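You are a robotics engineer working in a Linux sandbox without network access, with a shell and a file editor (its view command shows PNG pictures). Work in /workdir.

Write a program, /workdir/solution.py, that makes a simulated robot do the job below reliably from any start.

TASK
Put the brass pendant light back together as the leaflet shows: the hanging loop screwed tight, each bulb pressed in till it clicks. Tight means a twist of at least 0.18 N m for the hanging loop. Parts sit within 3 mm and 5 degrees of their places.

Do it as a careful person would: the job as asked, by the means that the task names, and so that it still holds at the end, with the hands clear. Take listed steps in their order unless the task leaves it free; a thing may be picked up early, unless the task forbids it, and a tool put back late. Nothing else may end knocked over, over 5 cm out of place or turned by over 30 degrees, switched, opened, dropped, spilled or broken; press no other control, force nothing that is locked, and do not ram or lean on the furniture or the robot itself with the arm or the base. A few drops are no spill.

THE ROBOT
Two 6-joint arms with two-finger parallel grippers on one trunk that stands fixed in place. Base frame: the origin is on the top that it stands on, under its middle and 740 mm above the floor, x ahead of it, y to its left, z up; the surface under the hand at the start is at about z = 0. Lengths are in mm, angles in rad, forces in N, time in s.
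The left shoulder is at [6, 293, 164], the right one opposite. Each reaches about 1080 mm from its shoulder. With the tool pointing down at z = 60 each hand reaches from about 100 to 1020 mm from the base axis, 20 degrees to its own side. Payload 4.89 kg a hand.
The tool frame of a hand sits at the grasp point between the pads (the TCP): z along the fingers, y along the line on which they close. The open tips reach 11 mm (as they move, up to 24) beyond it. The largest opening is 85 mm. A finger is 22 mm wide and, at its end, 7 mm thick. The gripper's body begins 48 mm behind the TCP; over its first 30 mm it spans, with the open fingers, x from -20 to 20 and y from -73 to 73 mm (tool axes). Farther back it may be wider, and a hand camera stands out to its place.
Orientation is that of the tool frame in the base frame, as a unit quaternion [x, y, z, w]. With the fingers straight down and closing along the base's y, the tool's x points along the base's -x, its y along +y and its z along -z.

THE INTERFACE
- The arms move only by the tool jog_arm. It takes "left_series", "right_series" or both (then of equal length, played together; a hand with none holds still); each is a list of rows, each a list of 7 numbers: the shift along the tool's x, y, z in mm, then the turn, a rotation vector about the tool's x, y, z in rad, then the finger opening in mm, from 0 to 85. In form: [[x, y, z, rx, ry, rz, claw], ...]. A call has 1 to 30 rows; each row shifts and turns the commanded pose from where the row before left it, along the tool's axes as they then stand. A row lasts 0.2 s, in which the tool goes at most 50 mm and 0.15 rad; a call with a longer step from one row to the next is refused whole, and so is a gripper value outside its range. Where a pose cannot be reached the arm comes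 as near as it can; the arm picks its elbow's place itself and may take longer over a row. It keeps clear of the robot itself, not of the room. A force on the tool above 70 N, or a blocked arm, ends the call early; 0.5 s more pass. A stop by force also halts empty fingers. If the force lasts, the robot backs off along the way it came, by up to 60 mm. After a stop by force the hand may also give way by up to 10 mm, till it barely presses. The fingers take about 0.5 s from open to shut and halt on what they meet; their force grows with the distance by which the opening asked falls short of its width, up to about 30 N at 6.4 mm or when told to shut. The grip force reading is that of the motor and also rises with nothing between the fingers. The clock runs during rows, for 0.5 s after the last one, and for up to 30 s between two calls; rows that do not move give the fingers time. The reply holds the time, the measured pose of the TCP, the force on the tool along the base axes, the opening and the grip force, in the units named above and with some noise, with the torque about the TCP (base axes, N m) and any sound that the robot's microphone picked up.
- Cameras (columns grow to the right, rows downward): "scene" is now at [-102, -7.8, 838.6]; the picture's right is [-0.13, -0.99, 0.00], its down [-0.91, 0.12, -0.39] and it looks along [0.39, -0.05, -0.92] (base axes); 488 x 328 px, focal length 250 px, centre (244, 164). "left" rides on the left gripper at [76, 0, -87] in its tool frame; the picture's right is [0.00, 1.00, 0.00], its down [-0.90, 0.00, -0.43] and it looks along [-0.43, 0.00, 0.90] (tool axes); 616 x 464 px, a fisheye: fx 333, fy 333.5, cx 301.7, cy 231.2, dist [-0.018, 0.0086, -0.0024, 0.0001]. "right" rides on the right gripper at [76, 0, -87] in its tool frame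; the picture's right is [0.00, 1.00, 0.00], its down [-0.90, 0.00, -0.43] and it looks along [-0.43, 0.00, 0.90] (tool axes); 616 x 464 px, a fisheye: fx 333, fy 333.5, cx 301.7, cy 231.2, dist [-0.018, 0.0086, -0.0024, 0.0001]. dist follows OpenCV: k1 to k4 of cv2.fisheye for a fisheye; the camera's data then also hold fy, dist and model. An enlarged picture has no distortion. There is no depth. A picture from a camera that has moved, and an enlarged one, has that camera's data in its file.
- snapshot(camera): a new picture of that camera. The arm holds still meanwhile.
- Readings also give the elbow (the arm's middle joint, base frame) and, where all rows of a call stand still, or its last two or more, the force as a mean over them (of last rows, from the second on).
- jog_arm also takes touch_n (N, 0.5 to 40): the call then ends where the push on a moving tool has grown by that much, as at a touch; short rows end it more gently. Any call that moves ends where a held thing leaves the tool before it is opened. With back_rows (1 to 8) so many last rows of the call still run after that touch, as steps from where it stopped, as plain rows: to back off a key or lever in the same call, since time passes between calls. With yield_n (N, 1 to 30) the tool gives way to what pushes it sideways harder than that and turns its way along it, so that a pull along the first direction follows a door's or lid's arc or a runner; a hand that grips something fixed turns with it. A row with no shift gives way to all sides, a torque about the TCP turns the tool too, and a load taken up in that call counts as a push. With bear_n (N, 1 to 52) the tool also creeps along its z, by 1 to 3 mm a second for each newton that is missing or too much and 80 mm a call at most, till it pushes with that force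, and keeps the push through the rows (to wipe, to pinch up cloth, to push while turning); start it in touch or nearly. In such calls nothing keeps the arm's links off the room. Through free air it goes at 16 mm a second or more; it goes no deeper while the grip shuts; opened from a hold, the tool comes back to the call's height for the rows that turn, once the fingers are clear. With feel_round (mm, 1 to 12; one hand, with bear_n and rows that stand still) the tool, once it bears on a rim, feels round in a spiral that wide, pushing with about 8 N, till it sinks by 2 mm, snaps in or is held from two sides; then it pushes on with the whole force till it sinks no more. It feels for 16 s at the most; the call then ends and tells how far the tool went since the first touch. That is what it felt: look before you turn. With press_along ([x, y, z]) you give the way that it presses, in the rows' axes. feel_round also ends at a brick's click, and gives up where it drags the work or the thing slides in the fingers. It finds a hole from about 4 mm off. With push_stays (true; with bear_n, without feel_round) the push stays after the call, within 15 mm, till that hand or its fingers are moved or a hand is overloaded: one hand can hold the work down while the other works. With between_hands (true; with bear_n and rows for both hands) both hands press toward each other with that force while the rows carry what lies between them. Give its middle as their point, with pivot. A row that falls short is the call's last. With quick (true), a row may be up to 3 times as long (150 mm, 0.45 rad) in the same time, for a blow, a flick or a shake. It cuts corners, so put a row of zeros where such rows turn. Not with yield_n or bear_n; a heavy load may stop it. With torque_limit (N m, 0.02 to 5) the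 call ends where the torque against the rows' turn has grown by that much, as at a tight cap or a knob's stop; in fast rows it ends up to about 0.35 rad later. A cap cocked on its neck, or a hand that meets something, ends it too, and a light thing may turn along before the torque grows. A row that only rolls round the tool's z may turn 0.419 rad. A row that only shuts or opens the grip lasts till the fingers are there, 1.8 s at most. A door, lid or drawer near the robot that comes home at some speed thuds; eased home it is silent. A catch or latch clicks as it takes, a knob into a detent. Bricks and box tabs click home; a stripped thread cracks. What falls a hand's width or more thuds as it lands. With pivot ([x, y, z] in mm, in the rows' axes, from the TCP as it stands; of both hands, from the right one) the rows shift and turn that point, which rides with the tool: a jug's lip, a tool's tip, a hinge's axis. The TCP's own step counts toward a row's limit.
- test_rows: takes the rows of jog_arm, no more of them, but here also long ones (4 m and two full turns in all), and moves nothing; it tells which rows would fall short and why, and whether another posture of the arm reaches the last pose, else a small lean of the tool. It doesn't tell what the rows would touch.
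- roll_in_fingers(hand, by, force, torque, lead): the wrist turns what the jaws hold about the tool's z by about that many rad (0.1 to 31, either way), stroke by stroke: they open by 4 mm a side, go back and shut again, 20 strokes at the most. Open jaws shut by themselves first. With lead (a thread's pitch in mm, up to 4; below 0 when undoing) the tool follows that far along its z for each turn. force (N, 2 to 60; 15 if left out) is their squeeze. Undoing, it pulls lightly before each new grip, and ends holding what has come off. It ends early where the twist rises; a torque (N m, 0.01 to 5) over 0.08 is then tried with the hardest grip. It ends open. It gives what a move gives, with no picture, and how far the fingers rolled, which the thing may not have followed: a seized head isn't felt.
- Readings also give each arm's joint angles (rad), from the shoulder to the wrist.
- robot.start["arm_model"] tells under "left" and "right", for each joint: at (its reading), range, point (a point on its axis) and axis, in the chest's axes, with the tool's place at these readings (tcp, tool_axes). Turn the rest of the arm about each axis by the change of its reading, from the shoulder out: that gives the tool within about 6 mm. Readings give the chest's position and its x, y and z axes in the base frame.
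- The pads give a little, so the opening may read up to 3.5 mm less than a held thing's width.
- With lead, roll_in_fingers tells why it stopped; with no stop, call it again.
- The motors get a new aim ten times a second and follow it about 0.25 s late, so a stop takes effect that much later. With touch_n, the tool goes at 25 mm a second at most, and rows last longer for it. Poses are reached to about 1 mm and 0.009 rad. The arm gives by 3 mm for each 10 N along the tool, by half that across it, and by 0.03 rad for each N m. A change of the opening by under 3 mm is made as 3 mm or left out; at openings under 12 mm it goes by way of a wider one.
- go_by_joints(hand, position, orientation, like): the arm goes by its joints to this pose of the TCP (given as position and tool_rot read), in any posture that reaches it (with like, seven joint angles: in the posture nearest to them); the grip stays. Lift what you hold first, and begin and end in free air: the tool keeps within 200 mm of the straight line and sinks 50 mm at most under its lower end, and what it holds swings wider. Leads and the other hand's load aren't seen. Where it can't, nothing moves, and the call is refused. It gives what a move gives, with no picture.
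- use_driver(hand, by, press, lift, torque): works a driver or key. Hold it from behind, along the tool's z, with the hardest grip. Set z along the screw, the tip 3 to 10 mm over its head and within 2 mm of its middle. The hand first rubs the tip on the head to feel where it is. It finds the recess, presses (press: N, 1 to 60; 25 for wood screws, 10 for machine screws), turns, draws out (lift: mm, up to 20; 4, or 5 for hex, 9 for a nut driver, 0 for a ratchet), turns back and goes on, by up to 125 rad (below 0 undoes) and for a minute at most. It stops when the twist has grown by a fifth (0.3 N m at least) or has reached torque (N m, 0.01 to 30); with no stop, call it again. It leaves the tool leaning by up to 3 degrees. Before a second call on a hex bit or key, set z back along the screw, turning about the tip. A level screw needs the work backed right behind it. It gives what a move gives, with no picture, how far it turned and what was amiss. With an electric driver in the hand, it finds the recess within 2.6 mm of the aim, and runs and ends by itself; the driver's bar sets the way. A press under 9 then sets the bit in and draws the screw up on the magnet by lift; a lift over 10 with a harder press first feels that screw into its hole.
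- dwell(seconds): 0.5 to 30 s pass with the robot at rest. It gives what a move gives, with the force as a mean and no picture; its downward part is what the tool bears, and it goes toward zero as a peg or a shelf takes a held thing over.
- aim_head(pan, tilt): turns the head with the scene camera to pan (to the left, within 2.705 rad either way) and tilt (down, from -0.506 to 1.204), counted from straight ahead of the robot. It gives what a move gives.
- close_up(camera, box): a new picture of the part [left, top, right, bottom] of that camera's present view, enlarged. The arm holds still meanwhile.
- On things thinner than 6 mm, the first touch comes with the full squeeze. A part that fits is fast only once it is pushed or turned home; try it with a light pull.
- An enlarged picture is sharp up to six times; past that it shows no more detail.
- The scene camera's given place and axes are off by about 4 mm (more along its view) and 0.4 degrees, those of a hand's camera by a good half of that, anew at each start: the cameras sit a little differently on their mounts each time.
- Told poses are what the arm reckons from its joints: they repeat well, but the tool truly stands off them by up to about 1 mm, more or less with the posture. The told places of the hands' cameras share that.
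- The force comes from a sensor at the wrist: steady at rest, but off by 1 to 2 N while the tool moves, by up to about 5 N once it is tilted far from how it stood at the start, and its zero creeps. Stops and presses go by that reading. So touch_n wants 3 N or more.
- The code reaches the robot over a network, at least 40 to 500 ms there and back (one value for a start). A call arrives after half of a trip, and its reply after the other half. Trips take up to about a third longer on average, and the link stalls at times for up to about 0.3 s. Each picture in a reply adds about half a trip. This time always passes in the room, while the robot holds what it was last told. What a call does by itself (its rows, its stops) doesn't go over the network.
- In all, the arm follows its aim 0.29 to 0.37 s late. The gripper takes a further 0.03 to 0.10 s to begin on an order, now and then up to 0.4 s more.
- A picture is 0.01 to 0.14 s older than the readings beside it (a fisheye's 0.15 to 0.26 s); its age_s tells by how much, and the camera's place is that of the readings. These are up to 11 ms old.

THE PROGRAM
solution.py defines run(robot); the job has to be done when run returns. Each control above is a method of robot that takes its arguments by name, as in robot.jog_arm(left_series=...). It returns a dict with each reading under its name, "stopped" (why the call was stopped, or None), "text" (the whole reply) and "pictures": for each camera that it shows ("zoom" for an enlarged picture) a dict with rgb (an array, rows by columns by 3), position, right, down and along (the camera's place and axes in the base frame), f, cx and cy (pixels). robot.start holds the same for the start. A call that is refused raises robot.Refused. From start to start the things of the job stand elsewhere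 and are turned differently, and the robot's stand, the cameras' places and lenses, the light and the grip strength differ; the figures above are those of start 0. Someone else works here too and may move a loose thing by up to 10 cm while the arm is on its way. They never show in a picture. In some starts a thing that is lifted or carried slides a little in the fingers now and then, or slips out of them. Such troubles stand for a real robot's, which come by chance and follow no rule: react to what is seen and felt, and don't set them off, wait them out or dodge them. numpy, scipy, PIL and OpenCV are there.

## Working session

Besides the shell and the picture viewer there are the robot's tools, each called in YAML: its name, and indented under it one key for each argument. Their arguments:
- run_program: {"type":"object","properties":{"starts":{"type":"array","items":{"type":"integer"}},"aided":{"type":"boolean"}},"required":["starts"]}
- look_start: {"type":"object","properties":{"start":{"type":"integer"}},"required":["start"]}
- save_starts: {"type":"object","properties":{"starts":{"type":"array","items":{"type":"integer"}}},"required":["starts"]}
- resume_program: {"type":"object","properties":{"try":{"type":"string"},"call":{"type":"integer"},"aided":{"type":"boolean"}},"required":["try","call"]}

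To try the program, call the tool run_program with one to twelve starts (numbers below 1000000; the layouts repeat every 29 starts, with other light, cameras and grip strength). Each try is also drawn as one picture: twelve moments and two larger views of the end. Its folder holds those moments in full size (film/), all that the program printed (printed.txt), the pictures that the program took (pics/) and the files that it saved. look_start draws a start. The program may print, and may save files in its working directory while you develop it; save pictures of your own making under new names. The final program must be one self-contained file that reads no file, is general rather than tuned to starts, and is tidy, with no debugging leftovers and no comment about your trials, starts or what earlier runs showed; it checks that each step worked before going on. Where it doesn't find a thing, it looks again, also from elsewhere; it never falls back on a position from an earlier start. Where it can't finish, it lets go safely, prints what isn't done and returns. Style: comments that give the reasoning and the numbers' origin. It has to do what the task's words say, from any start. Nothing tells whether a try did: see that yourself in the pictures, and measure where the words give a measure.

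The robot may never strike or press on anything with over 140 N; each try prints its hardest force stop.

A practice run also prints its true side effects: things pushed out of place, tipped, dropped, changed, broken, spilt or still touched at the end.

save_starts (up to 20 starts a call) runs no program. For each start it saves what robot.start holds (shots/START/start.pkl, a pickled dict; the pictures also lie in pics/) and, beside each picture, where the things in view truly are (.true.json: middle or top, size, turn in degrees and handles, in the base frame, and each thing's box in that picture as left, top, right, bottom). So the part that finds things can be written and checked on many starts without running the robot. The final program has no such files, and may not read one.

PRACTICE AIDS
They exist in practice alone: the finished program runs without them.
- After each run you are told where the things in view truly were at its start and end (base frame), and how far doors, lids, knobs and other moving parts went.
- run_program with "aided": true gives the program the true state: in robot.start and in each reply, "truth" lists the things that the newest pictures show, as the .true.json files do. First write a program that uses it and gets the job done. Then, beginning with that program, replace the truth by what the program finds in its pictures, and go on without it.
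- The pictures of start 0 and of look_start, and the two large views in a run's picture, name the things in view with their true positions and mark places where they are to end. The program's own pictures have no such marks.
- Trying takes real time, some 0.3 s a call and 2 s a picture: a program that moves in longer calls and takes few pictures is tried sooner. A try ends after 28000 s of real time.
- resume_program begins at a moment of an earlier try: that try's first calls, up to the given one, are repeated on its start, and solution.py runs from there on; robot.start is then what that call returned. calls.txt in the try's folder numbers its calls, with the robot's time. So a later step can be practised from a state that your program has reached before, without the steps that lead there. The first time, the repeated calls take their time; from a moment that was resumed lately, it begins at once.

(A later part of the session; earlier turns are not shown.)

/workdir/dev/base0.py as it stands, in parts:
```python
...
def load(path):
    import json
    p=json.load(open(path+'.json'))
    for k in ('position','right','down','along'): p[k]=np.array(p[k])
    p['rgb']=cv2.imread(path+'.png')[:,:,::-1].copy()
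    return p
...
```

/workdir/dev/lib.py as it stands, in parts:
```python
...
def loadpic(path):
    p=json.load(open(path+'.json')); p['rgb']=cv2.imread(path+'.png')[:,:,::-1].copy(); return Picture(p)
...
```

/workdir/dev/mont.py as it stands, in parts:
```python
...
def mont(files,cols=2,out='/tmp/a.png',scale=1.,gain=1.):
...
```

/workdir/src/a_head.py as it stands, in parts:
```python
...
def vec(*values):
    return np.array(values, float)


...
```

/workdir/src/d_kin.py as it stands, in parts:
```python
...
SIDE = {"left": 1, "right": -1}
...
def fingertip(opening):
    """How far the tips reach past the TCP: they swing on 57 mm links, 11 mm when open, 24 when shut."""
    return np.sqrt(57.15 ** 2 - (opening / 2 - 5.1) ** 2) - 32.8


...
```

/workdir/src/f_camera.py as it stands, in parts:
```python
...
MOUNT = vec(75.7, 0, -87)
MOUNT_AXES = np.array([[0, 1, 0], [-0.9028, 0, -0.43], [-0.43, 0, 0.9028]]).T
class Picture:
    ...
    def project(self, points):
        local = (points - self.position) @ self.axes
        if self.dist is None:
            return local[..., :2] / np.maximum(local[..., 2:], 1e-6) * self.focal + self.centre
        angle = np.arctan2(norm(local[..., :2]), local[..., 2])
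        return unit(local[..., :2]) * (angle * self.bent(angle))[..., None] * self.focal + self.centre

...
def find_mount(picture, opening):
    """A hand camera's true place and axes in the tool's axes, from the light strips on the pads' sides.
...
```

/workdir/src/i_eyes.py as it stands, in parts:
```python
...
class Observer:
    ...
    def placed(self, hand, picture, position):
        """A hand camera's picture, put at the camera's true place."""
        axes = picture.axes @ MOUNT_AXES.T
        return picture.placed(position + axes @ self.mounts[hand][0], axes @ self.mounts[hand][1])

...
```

run_program:
  starts: [9,23,10,11,13,15,16,22]
  aided: true

```text
start 9: the program ran to its end; ended at 1096 s after 455 calls; force stops 0; side effects: none; picture: runs/021_start9/film.png
truly, at the start (base frame, mm): amber glass dish middle [305.0, 274.0, 7.0], turned 113.0 degrees; candle sleeve middle [109.0, 105.0, 22.0], turned -97.0 degrees; frosted glass shade middle [324.0, -373.0, 50.0], turned 162.0 degrees; amber glass dish middle [201.0, 16.0, 7.0], turned 45.0 degrees; candle sleeve middle [35.0, 310.0, 22.0], turned -49.0 degrees; frosted glass shade middle [414.0, -305.0, 50.0], turned -5.0 degrees; amber glass dish middle [280.0, 389.0, 7.0], turned 47.0 degrees; candle sleeve middle [357.0, 135.0, 22.0], turned 28.0 degrees; frosted glass shade middle [497.0, -89.0, 50.0], turned 61.0 degrees; blue glass column middle [381.0, 66.0, 35.0], turned -72.0 degrees; brass collar middle [391.0, 244.0, 10.0], turned 118.0 degrees; candle bulb middle [213.0, -104.0, 10.0], turned 0.0 degrees; candle bulb middle [464.0, -211.0, 10.0], turned -24.0 degrees; candle bulb middle [529.0, -324.0, 10.0], turned -49.0 degrees; hanging loop middle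 [345.0, -164.0, 9.0], turned 6.0 degrees; leaflet middle [562.0, 300.0, 133.0], turned -99.0 degrees
truly, at the end (base frame, mm): amber glass dish middle [248.0, -121.0, 73.0], turned 53.0 degrees; candle sleeve middle [248.0, 61.0, 93.0], turned -82.0 degrees; frosted glass shade middle [248.0, -120.0, 121.0], turned -153.0 degrees; amber glass dish middle [248.0, 61.0, 73.0], turned 0.0 degrees; candle sleeve middle [405.0, -30.0, 93.0], turned 160.0 degrees; frosted glass shade middle [405.0, -30.0, 121.0], turned 24.0 degrees; amber glass dish middle [405.0, -30.0, 73.0], turned -29.0 degrees; candle sleeve middle [248.0, -121.0, 93.0], turned -1.0 degrees; frosted glass shade middle [249.0, 61.0, 121.0], turned 91.0 degrees; blue glass column middle [300.0, -30.0, 97.0], turned -87.0 degrees; brass collar middle [300.0, -30.0, 142.0], turned 74.0 degrees; candle bulb middle [248.0, 61.0, 131.0], turned 63.0 degrees; candle bulb middle [405.0, -30.0, 131.0], turned 60.0 degrees; candle bulb middle [248.0, -121.0, 131.0], turned -32.0 degrees; hanging loop middle [300.0, -30.0, 176.0], turned -67.0 degrees; leaflet middle [562.0, 300.0, 133.0], turned -99.0 degrees
Trying again: the left hand cannot reach a pose.
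Trying again: the hand cannot get to the candle sleeve in this way.
Trying again: the left hand cannot reach a pose.
Trying again: the left hand cannot reach a pose.
Trying again: the left hand cannot reach a pose.
Trying again: the left hand cannot reach a pose.
Trying again: the hand cannot get to the candle sleeve in this way.
Trying again: the hand cannot get to the candle sleeve in this way.
Trying again: the hand cannot get to the candle sleeve in this way.
The pendant light is together again.

start 23: the program crashed; ended at 481 s after 193 calls; force stops 0; side effects: none; picture: runs/021_start23/film.png
truly, at the start (base frame, mm): amber glass dish middle [203.0, 12.0, 7.0], turned -32.0 degrees; candle sleeve middle [459.0, 47.0, 22.0], turned 81.0 degrees; frosted glass shade middle [346.0, -246.0, 50.0], turned 151.0 degrees; amber glass dish middle [113.0, 278.0, 7.0], turned -106.0 degrees; candle sleeve middle [139.0, 125.0, 22.0], turned -145.0 degrees; frosted glass shade middle [366.0, -86.0, 50.0], turned 75.0 degrees; amber glass dish middle [312.0, 428.0, 7.0], turned -31.0 degrees; candle sleeve middle [242.0, 454.0, 22.0], turned -164.0 degrees; frosted glass shade middle [553.0, -138.0, 50.0], turned -128.0 degrees; blue glass column middle [280.0, 201.0, 35.0], turned 130.0 degrees; brass collar middle [288.0, 105.0, 10.0], turned -167.0 degrees; candle bulb middle [482.0, -337.0, 10.0], turned 44.0 degrees; candle bulb middle [93.0, -263.0, 10.0], turned -32.0 degrees; candle bulb middle [371.0, -338.0, 10.0], turned 37.0 degrees; hanging loop middle [11.0, -133.0, 9.0], turned 79.0 degrees; leaflet middle [560.0, 304.0, 133.0], turned -88.0 degrees
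truly, at the end (base frame, mm): amber glass dish middle [405.0, 20.0, 73.0], turned -32.0 degrees; candle sleeve middle [459.0, 47.0, 22.0], turned 81.0 degrees; frosted glass shade middle [346.0, -246.0, 50.0], turned 151.0 degrees; amber glass dish middle [248.0, 111.0, 73.0], turned 29.0 degrees; candle sleeve middle [139.0, 125.0, 22.0], turned -145.0 degrees; frosted glass shade middle [366.0, -86.0, 50.0], turned 75.0 degrees; amber glass dish middle [248.0, -70.0, 73.0], turned -121.0 degrees; candle sleeve middle [242.0, 454.0, 22.0], turned -164.0 degrees; frosted glass shade middle [553.0, -138.0, 50.0], turned -128.0 degrees; blue glass column middle [300.0, 20.0, 97.0], turned 101.0 degrees; brass collar middle [300.0, 20.0, 142.0], turned 89.0 degrees; candle bulb middle [482.0, -337.0, 10.0], turned 44.0 degrees; candle bulb middle [93.0, -263.0, 10.0], turned -32.0 degrees; candle bulb middle [371.0, -338.0, 10.0], turned 37.0 degrees; hanging loop middle [300.0, 20.0, 176.0], turned -55.0 degrees; leaflet middle [560.0, 304.0, 133.0], turned -88.0 degrees
Traceback (most recent call last):
  File "solution.py", line 2363, in run
    try: globals().get('experiment',_run)(_Spy(robot))
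         ~~~~~~~~~~~~~~~~~~~~~~~~~~~~~~~~^^^^^^^^^^^^^
  File "solution.py", line 2254, in run
    job.work()
    ~~~~~~~~^^
  File "solution.py", line 2227, in work
    self.step(kind)
    ~~~~~~~~~^^^^^^
  File "solution.py", line 2330, in g
    try: r=f(s,*a,**k)
           ~^^^^^^^^^^
  File "solution.py", line 2211, in step
    self.take(grasp)
    ~~~~~~~~~^^^^^^^
  File "solution.py", line 1962, in take
    self.reach(grasp)
    ~~~~~~~~~~^^^^^^^
  File "solution.py", line 2330, in g
    try: r=f(s,*a,**k)
           ~^^^^^^^^^^
  File "solution.py", line 1980, in reach
    if fit_resting(self.close_up(grasp.hand, [part]), part, self.hiding(grasp.hand, part), 4)[1] < FAINT_SHARE:
       ~~~~~~~~~~~^^^^^^^^^^^^^^^^^^^^^^^^^^^^^^^^^^^^^^^^^^^^^^^^^^^^^^^^^^^^^^^^^^^^^^^^^^^
  File "solution.py", line 2296, in g
    r=f(*a,**k); after(r,*a,**k); return r
  File "solution.py", line 1234, in fit_resting
    values, share = fit_outline(picture, outline, posed, vec(reach, reach, reach / lever)[:count], (1, 1, lever)[:count])
                    ~~~~~~~~~~~^^^^^^^^^^^^^^^^^^^^^^^^^^^^^^^^^^^^^^^^^^^^^^^^^^^^^^^^^^^^^^^^^^^^^^^^^^^^^^^^^^^^^^^^^^
  File "solution.py", line 889, in fit_outline
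    scores = (sample(fields[blur], pixels + np.tensordot(moves, slopes, 1)) * weights).sum((1, 2)) / shown
              ~~~~~~^^^^^^^^^^^^^^^^^^^^^^^^^^^^^^^^^^^^^^^^^^^^^^^^^^^^^^^
  File "solution.py", line 838, in sample
    values = cv2.remap(image, flat, None, cv2.INTER_LINEAR, borderMode=cv2.BORDER_CONSTANT)
cv2.error: OpenCV(4.12.0) /io/opencv/modules/imgproc/src/imgwarp.cpp:1703: error: (-215:Assertion failed) !_map1.empty() in function 'remap'

start 10: the program ran to its end; ended at 418 s after 183 calls; force stops 0; side effects: none; picture: runs/021_start10/film.png
truly, at the start (base frame, mm): amber glass dish middle [307.0, 74.0, 7.0], turned -10.0 degrees; candle sleeve middle [308.0, 175.0, 22.0], turned 33.0 degrees; frosted glass shade middle [351.0, -108.0, 50.0], turned 24.0 degrees; amber glass dish middle [395.0, 406.0, 7.0], turned 74.0 degrees; candle sleeve middle [392.0, 2.0, 22.0], turned -161.0 degrees; frosted glass shade middle [552.0, -383.0, 50.0], turned 174.0 degrees; amber glass dish middle [333.0, 307.0, 7.0], turned -162.0 degrees; candle sleeve middle [194.0, 208.0, 22.0], turned -20.0 degrees; frosted glass shade middle [587.0, -187.0, 50.0], turned -24.0 degrees; blue glass column middle [118.0, 4.0, 35.0], turned -117.0 degrees; brass collar middle [137.0, 182.0, 10.0], turned -51.0 degrees; candle bulb middle [478.0, -59.0, 10.0], turned -98.0 degrees; candle bulb middle [224.0, 124.0, 10.0], turned -83.0 degrees; candle bulb middle [497.0, -237.0, 10.0], turned -152.0 degrees; hanging loop middle [233.0, -27.0, 9.0], turned 1.0 degrees; leaflet middle [599.0, 270.0, 133.0], turned -90.0 degrees
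truly, at the end (base frame, mm): amber glass dish middle [307.0, 74.0, 7.0], turned -10.0 degrees; candle sleeve middle [308.0, 175.0, 22.0], turned 33.0 degrees; frosted glass shade middle [351.0, -108.0, 50.0], turned 24.0 degrees; amber glass dish middle [395.0, 406.0, 7.0], turned 74.0 degrees; candle sleeve middle [392.0, 2.0, 22.0], turned -161.0 degrees; frosted glass shade middle [552.0, -383.0, 50.0], turned 174.0 degrees; amber glass dish middle [333.0, 307.0, 7.0], turned -162.0 degrees; candle sleeve middle [194.0, 208.0, 22.0], turned -20.0 degrees; frosted glass shade middle [587.0, -187.0, 50.0], turned -24.0 degrees; blue glass column middle [300.0, -30.0, 97.0], turned 127.0 degrees; brass collar middle [300.0, -30.0, 142.0], turned -156.0 degrees; candle bulb middle [478.0, -59.0, 10.0], turned -98.0 degrees; candle bulb middle [224.0, 124.0, 10.0], turned -83.0 degrees; candle bulb middle [497.0, -237.0, 10.0], turned -152.0 degrees; hanging loop middle [236.0, -55.0, 11.0], turned -4.0 degrees; leaflet middle [599.0, 270.0, 133.0], turned -90.0 degrees
Trying again: the fingers did not get hold of the hanging loop.
Trying again: the hanging loop has been moved.
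Trying again: the fingers did not get hold of the hanging loop.
Trying again: the hanging loop has been moved.
Trying again: the fingers did not get hold of the hanging loop.
Trying again: the blue glass column does not go down onto its seat.
Trying again: no way was found to take the hanging loop.
Trying again: no way was found to take the hanging loop.
Trying again: no way was found to take the hanging loop.
Trying again: no way was found to take the hanging loop.
Trying again: no way was found to take the hanging loop.
Trying again: no way was found to take the hanging loop.
Trying again: no way was found to take the hanging loop.
Trying again: no way was found to take the hanging loop.
Trying again: no way was found to take the hanging loop.
Trying again: no way was found to take the hanging loop.
Trying again: no way was found to take the hanging loop.
Trying again: no way was found to take the hanging loop.
Trying again: no way was found to take the hanging loop.
Trying again: no way was found to take the hanging loop.
Trying again: no way was found to take the hanging loop.
Trying again: no way was found to take the hanging loop.
Trying again: no way was found to take the hanging loop.
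Trying again: no way was found to take the hanging loop.
Trying again: no way was found to take the hanging loop.
Trying again: no way was found to take the hanging loop.
Trying again: no way was found to take the hanging loop.
Trying again: no way was found to take the hanging loop.
Trying again: no way was found to take the hanging loop.
Trying again: no way was found to take the hanging loop.
Stopped: the hanging loop could not be fitted.
Not done: hanging loop (1), amber glass dish (3), candle sleeve (3), candle bulb (3), frosted glass shade (3).

start 11: the program ran to its end; ended at 885 s after 410 calls; force stops 0; side effects: none; picture: runs/021_start11/film.png
truly, at the start (base frame, mm): amber glass dish middle [304.0, 42.0, 7.0], turned -57.0 degrees; candle sleeve middle [454.0, -273.0, 22.0], turned 76.0 degrees; frosted glass shade middle [529.0, -290.0, 50.0], turned 14.0 degrees; amber glass dish middle [167.0, 53.0, 7.0], turned -117.0 degrees; candle sleeve middle [338.0, 248.0, 22.0], turned -133.0 degrees; frosted glass shade middle [336.0, -256.0, 50.0], turned -21.0 degrees; amber glass dish middle [182.0, 233.0, 7.0], turned 157.0 degrees; candle sleeve middle [288.0, 149.0, 22.0], turned -129.0 degrees; frosted glass shade middle [468.0, -426.0, 50.0], turned 144.0 degrees; blue glass column middle [404.0, 74.0, 35.0], turned 150.0 degrees; brass collar middle [420.0, 144.0, 10.0], turned -44.0 degrees; candle bulb middle [449.0, -335.0, 10.0], turned 51.0 degrees; candle bulb middle [221.0, -184.0, 10.0], turned 49.0 degrees; candle bulb middle [351.0, -365.0, 10.0], turned -5.0 degrees; hanging loop middle [150.0, -179.0, 9.0], turned -78.0 degrees; leaflet middle [599.0, 170.0, 133.0], turned -90.0 degrees
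truly, at the end (base frame, mm): amber glass dish middle [405.0, -130.0, 73.0], turned -43.0 degrees; candle sleeve middle [248.0, -39.0, 93.0], turned 121.0 degrees; frosted glass shade middle [247.0, -221.0, 121.0], turned 29.0 degrees; amber glass dish middle [247.0, -39.0, 73.0], turned -102.0 degrees; candle sleeve middle [248.0, -221.0, 93.0], turned 137.0 degrees; frosted glass shade middle [247.0, -38.0, 121.0], turned 8.0 degrees; amber glass dish middle [248.0, -221.0, 73.0], turned 156.0 degrees; candle sleeve middle [405.0, -130.0, 93.0], turned -144.0 degrees; frosted glass shade middle [405.0, -130.0, 121.0], turned -171.0 degrees; blue glass column middle [300.0, -130.0, 97.0], turned 120.0 degrees; brass collar middle [300.0, -130.0, 142.0], turned -89.0 degrees; candle bulb middle [247.0, -221.0, 131.0], turned -60.0 degrees; candle bulb middle [247.0, -39.0, 131.0], turned 16.0 degrees; candle bulb middle [405.0, -130.0, 131.0], turned -1.0 degrees; hanging loop middle [300.0, -130.0, 176.0], turned 140.0 degrees
The pendant light is together again.

start 13: the program ran to its end; ended at 1024 s after 422 calls; force stops 0; side effects: none; picture: runs/021_start13/film.png
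truly, at the start (base frame, mm): amber glass dish middle [193.0, 130.0, 7.0], turned 141.0 degrees; candle sleeve middle [232.0, 228.0, 22.0], turned -146.0 degrees; frosted glass shade middle [483.0, -32.0, 50.0], turned 69.0 degrees; amber glass dish middle [380.0, 50.0, 7.0], turned -76.0 degrees; candle sleeve middle [181.0, -53.0, 22.0], turned 142.0 degrees; frosted glass shade middle [242.0, -223.0, 50.0], turned 73.0 degrees; amber glass dish middle [319.0, 178.0, 7.0], turned -73.0 degrees; candle sleeve middle [68.0, 176.0, 22.0], turned -36.0 degrees; frosted glass shade middle [341.0, -141.0, 50.0], turned 20.0 degrees; blue glass column middle [87.0, 56.0, 35.0], turned -9.0 degrees; brass collar middle [166.0, 319.0, 10.0], turned -15.0 degrees; candle bulb middle [113.0, -9.0, 10.0], turned -64.0 degrees; candle bulb middle [486.0, -298.0, 10.0], turned 4.0 degrees; candle bulb middle [-15.0, -212.0, 10.0], turned -73.0 degrees; hanging loop middle [26.0, -105.0, 9.0], turned -100.0 degrees; leaflet middle [486.0, 330.0, 133.0], turned -90.0 degrees
truly, at the end (base frame, mm): amber glass dish middle [148.0, -71.0, 73.0], turned 21.0 degrees; candle sleeve middle [148.0, -71.0, 93.0], turned 167.0 degrees; frosted glass shade middle [304.0, 19.0, 121.0], turned 84.0 degrees; amber glass dish middle [305.0, 20.0, 73.0], turned -1.0 degrees; candle sleeve middle [305.0, 20.0, 93.0], turned 50.0 degrees; frosted glass shade middle [148.0, -71.0, 121.0], turned 115.0 degrees; amber glass dish middle [148.0, 111.0, 73.0], turned -104.0 degrees; candle sleeve middle [148.0, 111.0, 93.0], turned -52.0 degrees; frosted glass shade middle [147.0, 111.0, 121.0], turned 48.0 degrees; blue glass column middle [200.0, 20.0, 97.0], turned 67.0 degrees; brass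 collar middle [200.0, 21.0, 142.0], turned 15.0 degrees; candle bulb middle [305.0, 20.0, 131.0], turned -63.0 degrees; candle bulb middle [148.0, 111.0, 131.0], turned 22.0 degrees; candle bulb middle [148.0, -71.0, 131.0], turned -133.0 degrees; hanging loop middle [200.0, 20.0, 176.0], turned 155.0 degrees; leaflet middle [486.0, 330.0, 133.0], turned -90.0 degrees
Trying again: the candle sleeve is not between the fingers.
Trying again: the candle sleeve has been moved.
Trying again: the hand cannot get to where the candle bulb is to be put down.
The pendant light is together again.

start 15: the program ran to its end; ended at 1185 s after 558 calls; force stops 0; side effects: none; picture: runs/021_start15/film.png
truly, at the start (base frame, mm): amber glass dish middle [238.0, 150.0, 7.0], turned 105.0 degrees; candle sleeve middle [438.0, 262.0, 22.0], turned 153.0 degrees; frosted glass shade middle [416.0, -77.0, 50.0], turned 91.0 degrees; amber glass dish middle [292.0, -110.0, 7.0], turned 177.0 degrees; candle sleeve middle [55.0, 266.0, 22.0], turned 85.0 degrees; frosted glass shade middle [373.0, -209.0, 50.0], turned -159.0 degrees; amber glass dish middle [137.0, 143.0, 7.0], turned -146.0 degrees; candle sleeve middle [289.0, 343.0, 22.0], turned 50.0 degrees; frosted glass shade middle [458.0, -384.0, 50.0], turned 43.0 degrees; blue glass column middle [524.0, -166.0, 35.0], turned -41.0 degrees; brass collar middle [358.0, 100.0, 10.0], turned -75.0 degrees; candle bulb middle [173.0, -392.0, 10.0], turned 97.0 degrees; candle bulb middle [527.0, -235.0, 10.0], turned -1.0 degrees; candle bulb middle [219.0, -67.0, 10.0], turned -170.0 degrees; hanging loop middle [359.0, -336.0, 9.0], turned -122.0 degrees; leaflet middle [580.0, 249.0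, 133.0], turned -87.0 degrees
truly, at the end (base frame, mm): amber glass dish middle [248.0, 61.0, 73.0], turned 90.0 degrees; candle sleeve middle [248.0, 61.0, 93.0], turned 108.0 degrees; frosted glass shade middle [340.0, 220.0, 50.0], turned 156.0 degrees; amber glass dish middle [405.0, -31.0, 73.0], turned -168.0 degrees; candle sleeve middle [405.0, -30.0, 93.0], turned 160.0 degrees; frosted glass shade middle [373.0, -209.0, 50.0], turned -159.0 degrees; amber glass dish middle [248.0, -121.0, 73.0], turned -161.0 degrees; candle sleeve middle [247.0, -120.0, 93.0], turned -58.0 degrees; frosted glass shade middle [458.0, -384.0, 50.0], turned 43.0 degrees; blue glass column middle [301.0, -30.0, 97.0], turned -11.0 degrees; brass collar middle [300.0, -30.0, 142.0], turned -51.0 degrees; candle bulb middle [173.0, -392.0, 10.0], turned 97.0 degrees; candle bulb middle [247.0, -121.0, 131.0], turned -8.0 degrees; candle bulb middle [160.0, -21.0, 10.0], turned -58.0 degrees; hanging loop middle [300.0, -30.0, 176.0], turned 111.0 degrees
Trying again: the fingers did not get hold of the candle bulb.
Trying again: the fingers did not get hold of the candle bulb.
Trying again: the fingers did not get hold of the candle bulb.
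Trying again: the fingers did not get hold of the candle bulb.
Trying again: the fingers did not get hold of the candle bulb.
Trying again: the fingers did not get hold of the candle bulb.
Trying again: the fingers did not get hold of the candle bulb.
Trying again: the fingers did not get hold of the candle bulb.
Trying again: the fingers did not get hold of the candle bulb.
Trying again: the fingers did not get hold of the candle bulb.
Trying again: the fingers did not get hold of the candle bulb.
Trying again: the fingers did not get hold of the candle bulb.
Trying again: the fingers did not get hold of the candle bulb.
Trying again: the fingers did not get hold of the candle bulb.
Trying again: the fingers did not get hold of the candle bulb.
Trying again: the fingers did not get hold of the candle bulb.
Trying again: the fingers did not get hold of the candle bulb.
Trying again: the fingers did not get hold of the candle bulb.
Trying again: the fingers did not get hold of the candle bulb.
Trying again: the fingers did not get hold of the candle bulb.
Trying again: the fingers did not get hold of the candle bulb.
Trying again: the fingers did not get hold of the candle bulb.
Stopped: the candle bulb could not be fitted.
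Not done: candle bulb (2), frosted glass shade (3).

start 16: the program crashed; ended at 134 s after 77 calls; force stops 0; side effects: none; picture: runs/021_start16/film.png
truly, at the start (base frame, mm): amber glass dish middle [238.0, 620.0, 7.0], turned -28.0 degrees; candle sleeve middle [454.0, 63.0, 22.0], turned 84.0 degrees; frosted glass shade middle [280.0, -294.0, 50.0], turned -137.0 degrees; amber glass dish middle [308.0, 383.0, 7.0], turned -99.0 degrees; candle sleeve middle [381.0, 346.0, 22.0], turned -132.0 degrees; frosted glass shade middle [291.0, 19.0, 50.0], turned -20.0 degrees; amber glass dish middle [132.0, 112.0, 7.0], turned -27.0 degrees; candle sleeve middle [193.0, 298.0, 22.0], turned 70.0 degrees; frosted glass shade middle [152.0, -48.0, 50.0], turned 0.0 degrees; blue glass column middle [524.0, 54.0, 35.0], turned -178.0 degrees; brass collar middle [380.0, 509.0, 10.0], turned 126.0 degrees; candle bulb middle [297.0, 255.0, 10.0], turned -167.0 degrees; candle bulb middle [520.0, -102.0, 10.0], turned -69.0 degrees; candle bulb middle [223.0, 31.0, 10.0], turned -95.0 degrees; hanging loop middle [94.0, -130.0, 9.0], turned 71.0 degrees; leaflet middle [596.0, 447.0, 133.0], turned -90.0 degrees
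truly, at the end (base frame, mm): candle sleeve middle [454.0, 63.0, 22.0], turned 84.0 degrees; frosted glass shade middle [280.0, -294.0, 50.0], turned -137.0 degrees; amber glass dish middle [308.0, 383.0, 7.0], turned -99.0 degrees; candle sleeve middle [381.0, 346.0, 22.0], turned -132.0 degrees; frosted glass shade middle [380.0, -99.0, 50.0], turned -49.0 degrees; amber glass dish middle [132.0, 112.0, 7.0], turned -27.0 degrees; candle sleeve middle [193.0, 298.0, 22.0], turned 70.0 degrees; frosted glass shade middle [152.0, -48.0, 50.0], turned 0.0 degrees; blue glass column middle [524.0, 54.0, 35.0], turned -178.0 degrees; brass collar middle [380.0, 509.0, 10.0], turned 126.0 degrees; candle bulb middle [297.0, 255.0, 10.0], turned -167.0 degrees; candle bulb middle [520.0, -102.0, 10.0], turned -69.0 degrees; candle bulb middle [223.0, 31.0, 10.0], turned -95.0 degrees; hanging loop middle [94.0, -130.0, 9.0], turned 71.0 degrees; bulb rack middle [230.0, -135.0, 7.0], turned -90.0 degrees; leaflet middle [596.0, 447.0, 133.0], turned -90.0 degrees
Traceback (most recent call last):
  File "solution.py", line 2363, in run
    try: globals().get('experiment',_run)(_Spy(robot))
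         ~~~~~~~~~~~~~~~~~~~~~~~~~~~~~~~~^^^^^^^^^^^^^
  File "solution.py", line 2254, in run
    job.work()
    ~~~~~~~~^^
  File "solution.py", line 2227, in work
    self.step(kind)
    ~~~~~~~~~^^^^^^
  File "solution.py", line 2330, in g
    try: r=f(s,*a,**k)
           ~^^^^^^^^^^
  File "solution.py", line 2211, in step
    self.take(grasp)
    ~~~~~~~~~^^^^^^^
  File "solution.py", line 1962, in take
    self.reach(grasp)
    ~~~~~~~~~~^^^^^^^
  File "solution.py", line 2330, in g
    try: r=f(s,*a,**k)
           ~^^^^^^^^^^
  File "solution.py", line 1980, in reach
    if fit_resting(self.close_up(grasp.hand, [part]), part, self.hiding(grasp.hand, part), 4)[1] < FAINT_SHARE:
       ~~~~~~~~~~~^^^^^^^^^^^^^^^^^^^^^^^^^^^^^^^^^^^^^^^^^^^^^^^^^^^^^^^^^^^^^^^^^^^^^^^^^^^
  File "solution.py", line 2296, in g
    r=f(*a,**k); after(r,*a,**k); return r
  File "solution.py", line 1234, in fit_resting
    values, share = fit_outline(picture, outline, posed, vec(reach, reach, reach / lever)[:count], (1, 1, lever)[:count])
                    ~~~~~~~~~~~^^^^^^^^^^^^^^^^^^^^^^^^^^^^^^^^^^^^^^^^^^^^^^^^^^^^^^^^^^^^^^^^^^^^^^^^^^^^^^^^^^^^^^^^^^
  File "solution.py", line 889, in fit_outline
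    scores = (sample(fields[blur], pixels + np.tensordot(moves, slopes, 1)) * weights).sum((1, 2)) / shown
              ~~~~~~^^^^^^^^^^^^^^^^^^^^^^^^^^^^^^^^^^^^^^^^^^^^^^^^^^^^^^^
  File "solution.py", line 838, in sample
    values = cv2.remap(image, flat, None, cv2.INTER_LINEAR, borderMode=cv2.BORDER_CONSTANT)
cv2.error: OpenCV(4.12.0) /io/opencv/modules/imgproc/src/imgwarp.cpp:1703: error: (-215:Assertion failed) !_map1.empty() in function 'remap'

start 22: the program ran to its end; ended at 1178 s after 487 calls; force stops 0; side effects: none; picture: runs/021_start22/film.png
truly, at the start (base frame, mm): amber glass dish middle [167.0, -113.0, 7.0], turned 125.0 degrees; candle sleeve middle [164.0, 180.0, 22.0], turned 139.0 degrees; frosted glass shade middle [518.0, -318.0, 50.0], turned -27.0 degrees; amber glass dish middle [283.0, 280.0, 7.0], turned 88.0 degrees; candle sleeve middle [325.0, 40.0, 22.0], turned -68.0 degrees; frosted glass shade middle [425.0, 48.0, 50.0], turned 168.0 degrees; amber glass dish middle [177.0, 334.0, 7.0], turned -109.0 degrees; candle sleeve middle [209.0, 70.0, 22.0], turned -117.0 degrees; frosted glass shade middle [469.0, -426.0, 50.0], turned -124.0 degrees; blue glass column middle [367.0, 182.0, 35.0], turned 171.0 degrees; brass collar middle [256.0, 156.0, 10.0], turned -120.0 degrees; candle bulb middle [323.0, -94.0, 9.0], turned -92.0 degrees; candle bulb middle [83.0, -208.0, 10.0], turned 122.0 degrees; candle bulb middle [368.0, -299.0, 10.0], turned -88.0 degrees; hanging loop middle [115.0, -274.0, 9.0], turned -97.0 degrees; leaflet middle [528.0, 332.0, 133.0], turned -92.0 degrees
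truly, at the end (base frame, mm): amber glass dish middle [248.0, -121.0, 73.0], turned -171.0 degrees; candle sleeve middle [248.0, -121.0, 93.0], turned 113.0 degrees; frosted glass shade middle [406.0, -31.0, 121.0], turned 3.0 degrees; amber glass dish middle [248.0, 61.0, 73.0], turned 41.0 degrees; candle sleeve middle [248.0, 61.0, 93.0], turned -146.0 degrees; frosted glass shade middle [248.0, 62.0, 121.0], turned -180.0 degrees; amber glass dish middle [406.0, -30.0, 73.0], turned -81.0 degrees; candle sleeve middle [405.0, -30.0, 93.0], turned -147.0 degrees; frosted glass shade middle [249.0, -122.0, 121.0], turned -76.0 degrees; blue glass column middle [300.0, -29.0, 97.0], turned 139.0 degrees; brass collar middle [300.0, -30.0, 142.0], turned -150.0 degrees; candle bulb middle [247.0, -121.0, 131.0], turned -51.0 degrees; candle bulb middle [405.0, -30.0, 131.0], turned 4.0 degrees; candle bulb middle [248.0, 61.0, 131.0], turned -131.0 degrees; hanging loop middle [300.0, -30.0, 176.0], turned 128.0 degrees; leaflet middle [528.0, 332.0, 133.0], turned -92.0 degrees
Trying again: the hanging loop is not on the rod.
Trying again: no way was found to bring the candle bulb over its place.
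Trying again: the hand cannot get to where the candle bulb is to be put down.
Trying again: the hand cannot get to where the candle bulb is to be put down.
Trying again: the hand cannot get to where the candle bulb is to be put down.
The pendant light is together again.
```

```bash
cd /workdir/runs; echo == 23; tail -42 021_start23/log.txt | grep -v '^  *\(File\|~\|[a-z]\)' | cut -c1-220 | head -8; echo == 16;  grep -v '^  *\(File\|~\|[a-z]\)' 021_start16/log.txt | cut -c1-220 | tail -9; echo == 10; grep -v "peg\|reach 5\|STEP\|RECOVER\|no way was" 021_start10/log.txt | cut -c1-230 | tail -n +3 | head -48
```

```text
== 23
 185  467.3 STEP sleeve
 185  467.3   plan sleeve at [456.   48.   22.3] left fit lean 0 tilt 0 w 24 gap 7.1 merit 21.6 (1s)
 189  472.9    rest sleeve [458.5  48.   22.3] moved [ 2.5 -0.   0. ] yaw 0 (0) share 0.78 reach 7 true-est [ 0.5 -1.  -0.3] tilt 0 yaw 81.0
 192  481.0       jog_ l {'touch_n': 5.0} at [458.8  48.1  48.1] F [ 0.  -0.7  0.8] w 38.7 |  []
 193  481.0 Traceback (most recent call last):
cv2.error: OpenCV(4.12.0) /io/opencv/modules/imgproc/src/imgwarp.cpp:1703: error: (-215:Assertion failed) !_map1.empty() in function 'remap'


== 16
  67  109.2   laid [ 380.  -100.    49.9] rise 1.57
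  67  109.2 STEP column
  67  109.2   plan bulb at [221.8  31.9   9.6] right SHIFT lean 75 tilt 15 w 47 gap 2.9 merit -0.8 (4s)
  73  124.2    rest bulb [222.1  30.4   9.6] moved [ 1.  -0.7  0. ] yaw 85 (1) share 0.67 reach 7 true-est [0.9 0.6 0.4] tilt 90 yaw -95.0
  76  133.6       jog_ r {'touch_n': 5.0} at [219.9  31.1  23.7] F [-0.5 -1.5  0. ] w 53.2 |  []
  77  133.6 Traceback (most recent call last):
cv2.error: OpenCV(4.12.0) /io/opencv/modules/imgproc/src/imgwarp.cpp:1703: error: (-215:Assertion failed) !_map1.empty() in function 'remap'


== 10
  51   84.7   plan loop at [233.5 -26.    9.6] right SHIFT lean -165 tilt 15 w 46 gap 5.0 merit 6.2 (5s)
  57  100.8    rest loop [234.  -25.5   9.6] moved [-0.3  0.6  0. ] yaw -86 (4) share 0.35 reach 7 true-est [-1.  -1.5 -0.6] tilt 107 yaw 1.0
  60  112.8       jog_ r {'touch_n': 5.0} at [230.9 -25.7  26. ] F [-0.4 -0.4 -0.2] w 60.0 |  []
  61  112.8    rest loop [236.3 -26.3   9.6] moved [ 2.3 -0.9  0. ] yaw -93 (-7) share 0.28 reach 4 true-est [-3.3 -0.7 -0.6] tilt 107 yaw 1.0
  64  122.2 TROUBLE in reach : the fingers did not get hold of the hanging loop
  64  122.2   plan loop at [234.  -25.5   9.6] left SHIFT lean -165 tilt 15 w 46 gap 3.9 merit 2.7 (2s)
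  69  135.3   CHANGE gone ['loop[234. -25.  10.]'] new ['loop[231. -36.  10.] r-0.3 true-est [-0.8 -1.6 -0.6] tilt 107 yaw 3.0']
  69  135.3 TROUBLE in step : the hanging loop has been moved
  69  135.3   plan loop at [230.8 -36.4   9.6] right SHIFT lean 180 tilt 0 w 46 gap 4.2 merit 4.9 (3s)
  75  150.3    rest loop [231.4 -35.8   9.6] moved [0.6 1.1 0. ] yaw -86 (-5) share 0.35 reach 7 true-est [-1.4 -2.2 -0.6] tilt 107 yaw 3.0
  78  161.9       jog_ r {'touch_n': 5.0} at [231.6 -35.9  24.7] F [ 0.2 -0.4 -0.4] w 60.9 |  []
  79  161.9    rest loop [235.  -35.1   9.6] moved [3.6 0.7 0. ] yaw -85 (1) share 0.30 reach 4 true-est [-5.  -2.9 -0.6] tilt 107 yaw 3.0
  82  171.1 TROUBLE in reach : the fingers did not get hold of the hanging loop
  82  171.1   plan loop at [231.4 -35.8   9.6] left SHIFT lean -165 tilt 15 w 46 gap 5.0 merit 6.1 (2s)
  87  183.9   CHANGE gone ['loop[231. -36.  10.]'] new ['loop[223. -47.  10.] r-0.3 true-est [-1.9 -1.  -0.6] tilt 107 yaw -4.0']
  87  183.9 TROUBLE in step : the hanging loop has been moved
  87  183.9   plan loop at [222.9 -47.    9.6] left SHIFT lean -165 tilt 15 w 46 gap 5.1 merit 8.8 (10s)
  91  197.0    rest loop [222.6 -47.    9.6] moved [0.4 0.7 0. ] yaw -94 (-1) share 0.45 reach 7 true-est [-1.6 -1.  -0.6] tilt 107 yaw -4.0
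  94  209.7       jog_ l {'touch_n': 5.0} at [219.9 -47.1  25.8] F [-1.3 -1.7 -1.7] w 60.4 |  []
  95  209.7    rest loop [221.9 -47.    9.6] moved [-0.6  0.   0. ] yaw -93 (1) share 0.40 reach 4 true-est [-0.9 -1.  -0.6] tilt 107 yaw -4.0
  98  218.5 TROUBLE in reach : the fingers did not get hold of the hanging loop
  98  218.5   plan column at [118.2   4.   35. ] right fit lean -0 tilt 0 w 26 gap 7.1 merit 22.1 (3s)
 103  235.2   CHANGE gone ['loop[223. -47.  10.]'] new ['loop[237. -54.  10.] r-0.3 true-est [-0.9 -1.   1.4] tilt 100 yaw -4.0']
 104  235.2    rest column [116.8   3.7  35. ] moved [-1.3 -0.3  0. ] yaw 0 (0) share 0.32 reach 7 true-est [ 1.2  0.3 -0. ] tilt 0 yaw -117.0
 107  245.1       jog_ r {'touch_n': 5.0} at [116.3   3.7  77.8] F [-0.3  0.  -0.4] w 40.0 |  []
 108  245.1    rest column [113.7   6.5  35. ] moved [-3.1  2.8  0. ] yaw 0 (0) share 0.29 reach 4 true-est [ 4.3 -2.5 -0. ] tilt 0 yaw -117.0
 109  248.2   gripped w 26.0 (26.0) gap 7.1
 110  250.3       jog_ r {'touch_n': 12.0} at [116.5   3.6 103.2] F [ 0.  -0.1 -2.9] w 26.0 |  []
 114  258.4    held column moved [-1.3  0.  -0.9] lean -0.1 (0.0) share 0.33 true-est [-1.3 -1.6 -0.8] tilt 1 yaw 127.0
 117  269.4       jog_ r {'touch_n': 12.0} at [300.4 -29.2 146. ] F [ 2.6  7.2 -0.5] w 25.7 |  []
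 118  271.7       jog_ r {'touch_n': 12.0} at [300.6 -29.5 140. ] F [ 3.4  4.6 -0.7] w 25.7 | stopped in row 6 (right hand): TOUCH; the  []
 118  271.7   lowered to [0.7 1.9 1. ]
 122  277.4    seat column 6.8 share 0.60 true-est [-0.7  0.5  0. ] tilt 0 yaw 127.0
 122  277.4 PRESS_HOME
 125  285.9       jog_ r {'touch_n': 5.0} at [300.3 -31.4 146.6] F [-0.2  0.3 -0.2] w 40.8 |  []
 126  285.9    rest column [300.  -29.8 103.8] moved [-0.7  0.7  0. ] yaw 45 (0) share 0.54 reach 4 true-est [-0.  -0.2 -6.8] tilt 0 yaw 127.0
 127  289.0   gripped w 25.7 (26.0) gap 5.0
 128  290.7       jog_ r {'touch_n': 12.0} at [300.  -31.  146.7] F [-0.3  0.2  0.3] w 25.7 | stopped in row 4 (right hand): TOUCH; the  []
 129  290.7    held column moved [-0.1  0.  -0.1] lean -0.2 (0.0) share 0.54 true-est [-0.3  0.  -6.8] tilt 0 yaw 128.0
 131  294.6       jog_ r {'touch_n': 12.0} at [300.  -30.6 146.9] F [-0.8  0.2  0.3] w 25.7 | stopped in row 4 (right hand): TOUCH; the  []
 132  294.6    held column moved [-0.  0.  0.] lean -0.2 (0.0) share 0.54 true-est [ 0.7 -0.4 -7. ] tilt 0 yaw 128.0
 134  298.6       jog_ r {'touch_n': 12.0} at [300.  -30.6 146.9] F [-0.1  0.1  0.3] w 25.7 | stopped in row 4 (right hand): TOUCH; the  []
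 135  298.6    held column moved [0. 0. 0.] lean -0.2 (0.0) share 0.55 true-est [ 0.7 -0.4 -7. ] tilt 0 yaw 128.0
 137  302.7       jog_ r {'touch_n': 12.0} at [300.  -30.6 146.9] F [-0.1  0.5  0.3] w 25.7 | stopped in row 4 (right hand): TOUCH; the  []
 138  302.7    held column moved [-0.  0.  0.] lean -0.2 (0.0) share 0.55 true-est [ 0.7 -0.4 -7. ] tilt 0 yaw 128.0
 140  306.7       jog_ r {'touch_n': 12.0} at [300.  -30.7 146.9] F [-3.5  0.6  1. ] w 25.7 | stopped in row 4 (right hand): TOUCH; the  []
 141  306.7    held column moved [-0.  0. -0.] lean -0.2 (0.0) share 0.54 true-est [-0.3 -0.3 -7. ] tilt 0 yaw 128.0
 143  310.9       jog_ r {'touch_n': 12.0} at [299.9 -30.8 146.9] F [0.1 0.6 0.5] w 25.7 | stopped in row 5 (right hand): TOUCH; the  []
```

```bash
cd /workdir/runs; cat ../dev/sheet.py; cat ../dev/mont.py | head -20; ls 021_start23/pics/193* 021_start16/pics/077*; python3 - <<'EOF'
import sys; sys.path.insert(0,'/workdir/dev')
import cv2,numpy as np,glob
fs=['021_start23/pics/193_*.png','021_start16/pics/077_*.png','021_start10/o0061*','021_start10/o0104*','021_start10/o0108*','021_start10/o0122*']
ims=[cv2.resize(cv2.imread(glob.glob(f)[0]),(500,500)) for f in fs]
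cv2.imwrite('/tmp/m.png',np.vstack([np.hstack(ims[:3]),np.hstack(ims[3:])]))
EOF
```

```text
import sys; sys.path.insert(0,'/workdir/dev')
from lib import *
n=int(sys.argv[1]); fs=[f for f in sorted(glob.glob(rundir(n)+'/pics/*.png')) if '/000_' not in f]
if sys.argv[4:]: fs=[f for f in fs if any(int(a.split('-')[0])<=int(os.path.basename(f)[:3])<=int(a.split('-')[-1]) for a in sys.argv[4:])]
mont(fs,int(sys.argv[2]),scale=float(sys.argv[3]),gain=1.3)
import sys,cv2,numpy as np,glob
def mont(files,cols=2,out='/tmp/a.png',scale=1.,gain=1.):
    ims=[cv2.imread(f) if isinstance(f,str) else f for f in files]
    ims=[cv2.resize(i,None,fx=scale,fy=scale,interpolation=cv2.INTER_CUBIC if scale>1 else cv2.INTER_AREA) for i in ims]
    if gain!=1: ims=[np.clip(i*gain,0,255).astype(np.uint8) for i in ims]
    H=max(i.shape[0] for i in ims);W=max(i.shape[1] for i in ims)
    rows=(len(ims)+cols-1)//cols
    o=np.zeros((H*rows,W*cols,3),np.uint8)
    for k,i in enumerate(ims):
        y,x=k//cols*H,k%cols*W
        o[y:y+i.shape[0],x:x+i.shape[1]]=i
        if isinstance(files[k],str): cv2.putText(o,files[k].split('/')[-1][:-4],(x+3,y+14),0,.45,(0,255,255))
    cv2.imwrite(out,o)
if __name__=='__main__':
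    # mont.py run cols scale nums...
    d=sorted(glob.glob('/workdir/runs/*'))[-1] if sys.argv[1]=='-' else glob.glob(f'/workdir/runs/{int(sys.argv[1]):03d}_*')[0]
    fs=[]
    for n in sys.argv[4:]: fs+=sorted(glob.glob(f'{d}/pics/{int(n):03d}_*.png'))
    if not sys.argv[4:]: fs=sorted(glob.glob(f'{d}/pics/*.png'))[3:]
    mont(fs,int(sys.argv[2]),scale=float(sys.argv[3]))ls: cannot access '021_start23/pics/193*': No such file or directory
ls: cannot access '021_start16/pics/077*': No such file or directory
Traceback (most recent call last):
  File "<stdin>", line 4, in <module>
IndexError: list index out of range
```

View /tmp/m.png

```text
The path /tmp/m.png does not exist. Please provide a valid path.
```

```bash
cd /workdir/runs; ls 021_start23/pics/*.png | tail -3; ls 021_start16/pics/*.png | tail -3; cat > ../dev/m.py <<'EOF'
# m.py cols size files(globs)... -> /tmp/m.png
import sys,cv2,numpy as np,glob
cols,size=int(sys.argv[1]),int(sys.argv[2]); ims=[]
for g in sys.argv[3:]:
    for f in sorted(glob.glob('/workdir/runs/'+g)):
        im=cv2.imread(f); s=size/max(im.shape[:2]); im=cv2.resize(im,None,fx=s,fy=s,interpolation=cv2.INTER_AREA); o=np.zeros((size,size,3),np.uint8); o[:im.shape[0],:im.shape[1]]=im[:size,:size]
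        cv2.putText(o,f.split('runs/')[1],(2,size-5),0,.4,(0,255,0)); ims.append(o)
ims+=[0*ims[0]]*(-len(ims)%cols)
cv2.imwrite('/tmp/m.png',np.vstack([np.hstack(ims[i:i+cols]) for i in range(0,len(ims),cols)]))
EOF
python3 ../dev/m.py 3 460 $(ls 021_start23/pics/*.png | tail -1) $(ls 021_start16/pics/*.png | tail -1) '021_start10/o0061*' '021_start10/o0104*' '021_start10/o0108*' '021_start10/o0122*'
```

```text
021_start23/pics/221_left.png
021_start23/pics/222_zoom.png
021_start23/pics/226_zoom.png
021_start16/pics/088_right.png
021_start16/pics/089_zoom.png
021_start16/pics/095_zoom.png
```

View /tmp/m.png

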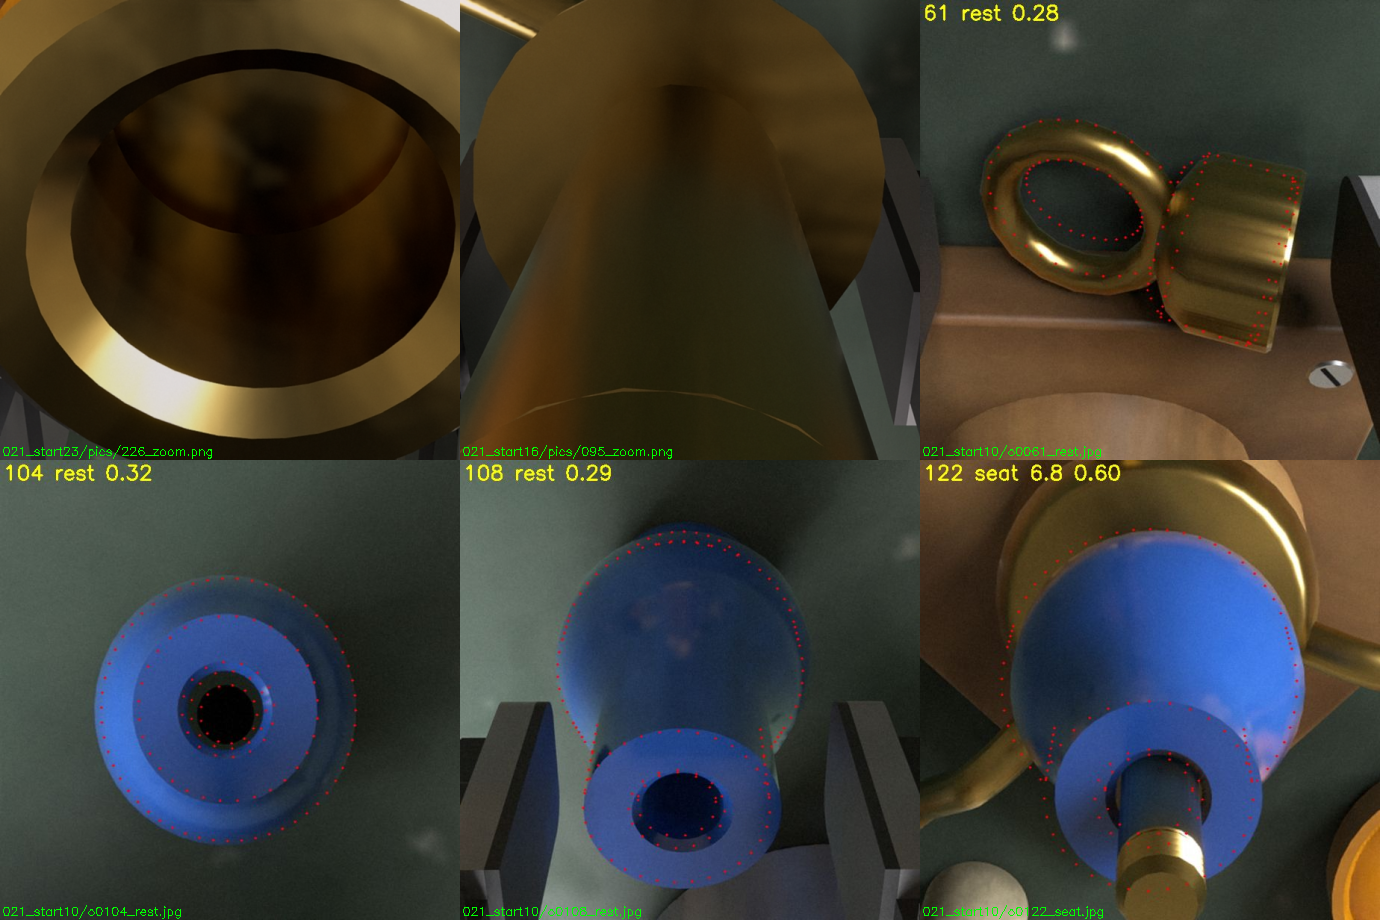

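```bash
cd /workdir/dev; cat > c5.py <<'EOF'
from lib import *
for d in sorted(glob.glob('../runs/021_*')):
    st=pickle.load(open(d+'/states.pkl','rb')); m=st[min(st)]['mounts']
    print(d[-8:],*[f"{h[0]} {(np.array(m[h][0])-MOUNT)@MOUNT_AXES} {np.degrees(Rotation.from_matrix(np.array(m[h][1])@MOUNT_AXES.T).as_rotvec())}" for h in SIDE])
d='../runs/021_start10'
for h in SIDE:
  for f in sorted(glob.glob(d+f'/pics/*_{h}.png'))[:5]:
    try: m=find_mount(loadpic(f[:-4]),85); print(f[-14:],(m[0]-MOUNT)@MOUNT_AXES)
    except Trouble as e: print(f[-14:],e)
EOF
python3 c5.py; grep "peg" ../runs/021_start10/log.txt | head -8 | cut -c1-100
```

```text
_start10 l [ 1.18 -2.07  2.28] [ 0.08 -0.03 -0.4 ] r [-0.02  3.7  -2.38] [-0.11  0.02 -0.13]
_start11 l [-0.78  0.6   3.95] [-0.18 -0.02 -0.03] r [ 1.48  1.83 -1.74] [-0.02 -0.01 -0.07]
_start13 l [ 0.78  0.55 -2.79] [-0.03 -0.04 -0.03] r [-0.28  1.19  1.41] [-0.17 -0.28  0.09]
_start15 l [-1.01  1.64 -1.76] [-0.18  0.1  -0.  ] r [-0.99  1.61 -1.47] [-0.11 -0.05  0.04]
_start16 l [-1.31 -1.5  -5.29] [-0.16 -0.    0.09] r [1.46 0.65 0.07] [-0.01  0.05 -0.02]
_start22 l [-0.81 -1.25 -1.7 ] [ 0.13 -0.08 -0.05] r [-3.71  2.28 -1.74] [-0.12  0.03 -0.67]
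_start23 l [2.27 0.99 0.92] [-0.23 -0.05  0.03] r [-2.51 -0.5  -0.99] [-0.17 -0.    0.04]
1_start9 l [0.71 0.75 0.21] [-0.1   0.07 -0.18] r [ 1.1   0.15 -0.68] [ 0.01 -0.1  -0.27]
s/000_left.png [ 1.7  -2.06  2.16]
s/006_left.png [-0.2  -2.53  3.38]
s/010_left.png [ 1.58 -1.86  1.81]
s/013_left.png [ 1.63 -1.84  1.78]
s/085_left.png [ 1.59 -1.81  1.73]
/000_right.png [0.11 1.5  2.24]
/019_right.png [-0.09  4.28 -3.56]
/023_right.png [ 0.24  4.87 -4.79]
/026_right.png [-0.33  4.17 -3.43]
/068_right.png [0.1  1.45 2.26]
  25   51.8    peg [406.4 -29.6   0. ] moved [ 0.4 -0.6  0. ] 0.30
  28   55.2    peg [248.5  61.5   0. ] moved [-0.  -0.5  0. ] 0.30
  31   58.6    peg [ 248.9 -120.7    0. ] moved [ 0.4 -0.7  0. ] 0.31
  34   61.6    peg [302.2 -29.8   0. ] moved [ 1.2 -0.8  0. ] 0.30
  37   65.1    peg [300.7 -30.5   0. ] moved [-0.3 -1.5  0. ] 0.33
  42   75.0    peg [405.9 -29.4   0. ] moved [-0.1 -0.4  0. ] 0.63
  45   78.3    peg [248.4  61.3   0. ] moved [-0.1 -0.6  0. ] 0.63
  48   81.8    peg [ 248.6 -120.6    0. ] moved [ 0.1 -0.7  0. ] 0.63
```

```bash
cd /workdir/dev; cat > c6.py <<'EOF'
from lib import *
ims=[]
for f in sys.argv[1:]:
    p=loadpic('../runs/'+f); m=find_mount(p,85); c=p.placed(*m); tip=fingertip(85)
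    row=[]
    for side in(-1,1):
        pts=np.array([(11,side*(42.5+y),z) for y in(1.45,6.65) for z in np.linspace(tip-37,tip-11,8)]); px=c.project(pts)
        c0=p.placed(MOUNT,MOUNT_AXES).project(vec(11,side*46,tip-22)).astype(int); o=c0-(45,45)
        im=cv2.resize(p.rgb[o[1]:o[1]+90,o[0]:o[0]+90,::-1].astype(np.uint8),None,fx=4,fy=4,interpolation=cv2.INTER_CUBIC)
        for u,v in (px-o+.5)*4: cv2.circle(im,(int(u),int(v)),1,(0,0,255),-1)
        row.append(im)
    ims.append(np.hstack(row))
mont(ims,2,out='/tmp/m.png')
EOF
python3 c6.py 021_start10/pics/000_right 021_start10/pics/019_right 021_start10/pics/023_right 021_start10/pics/006_left
```

```text
(no output)
```

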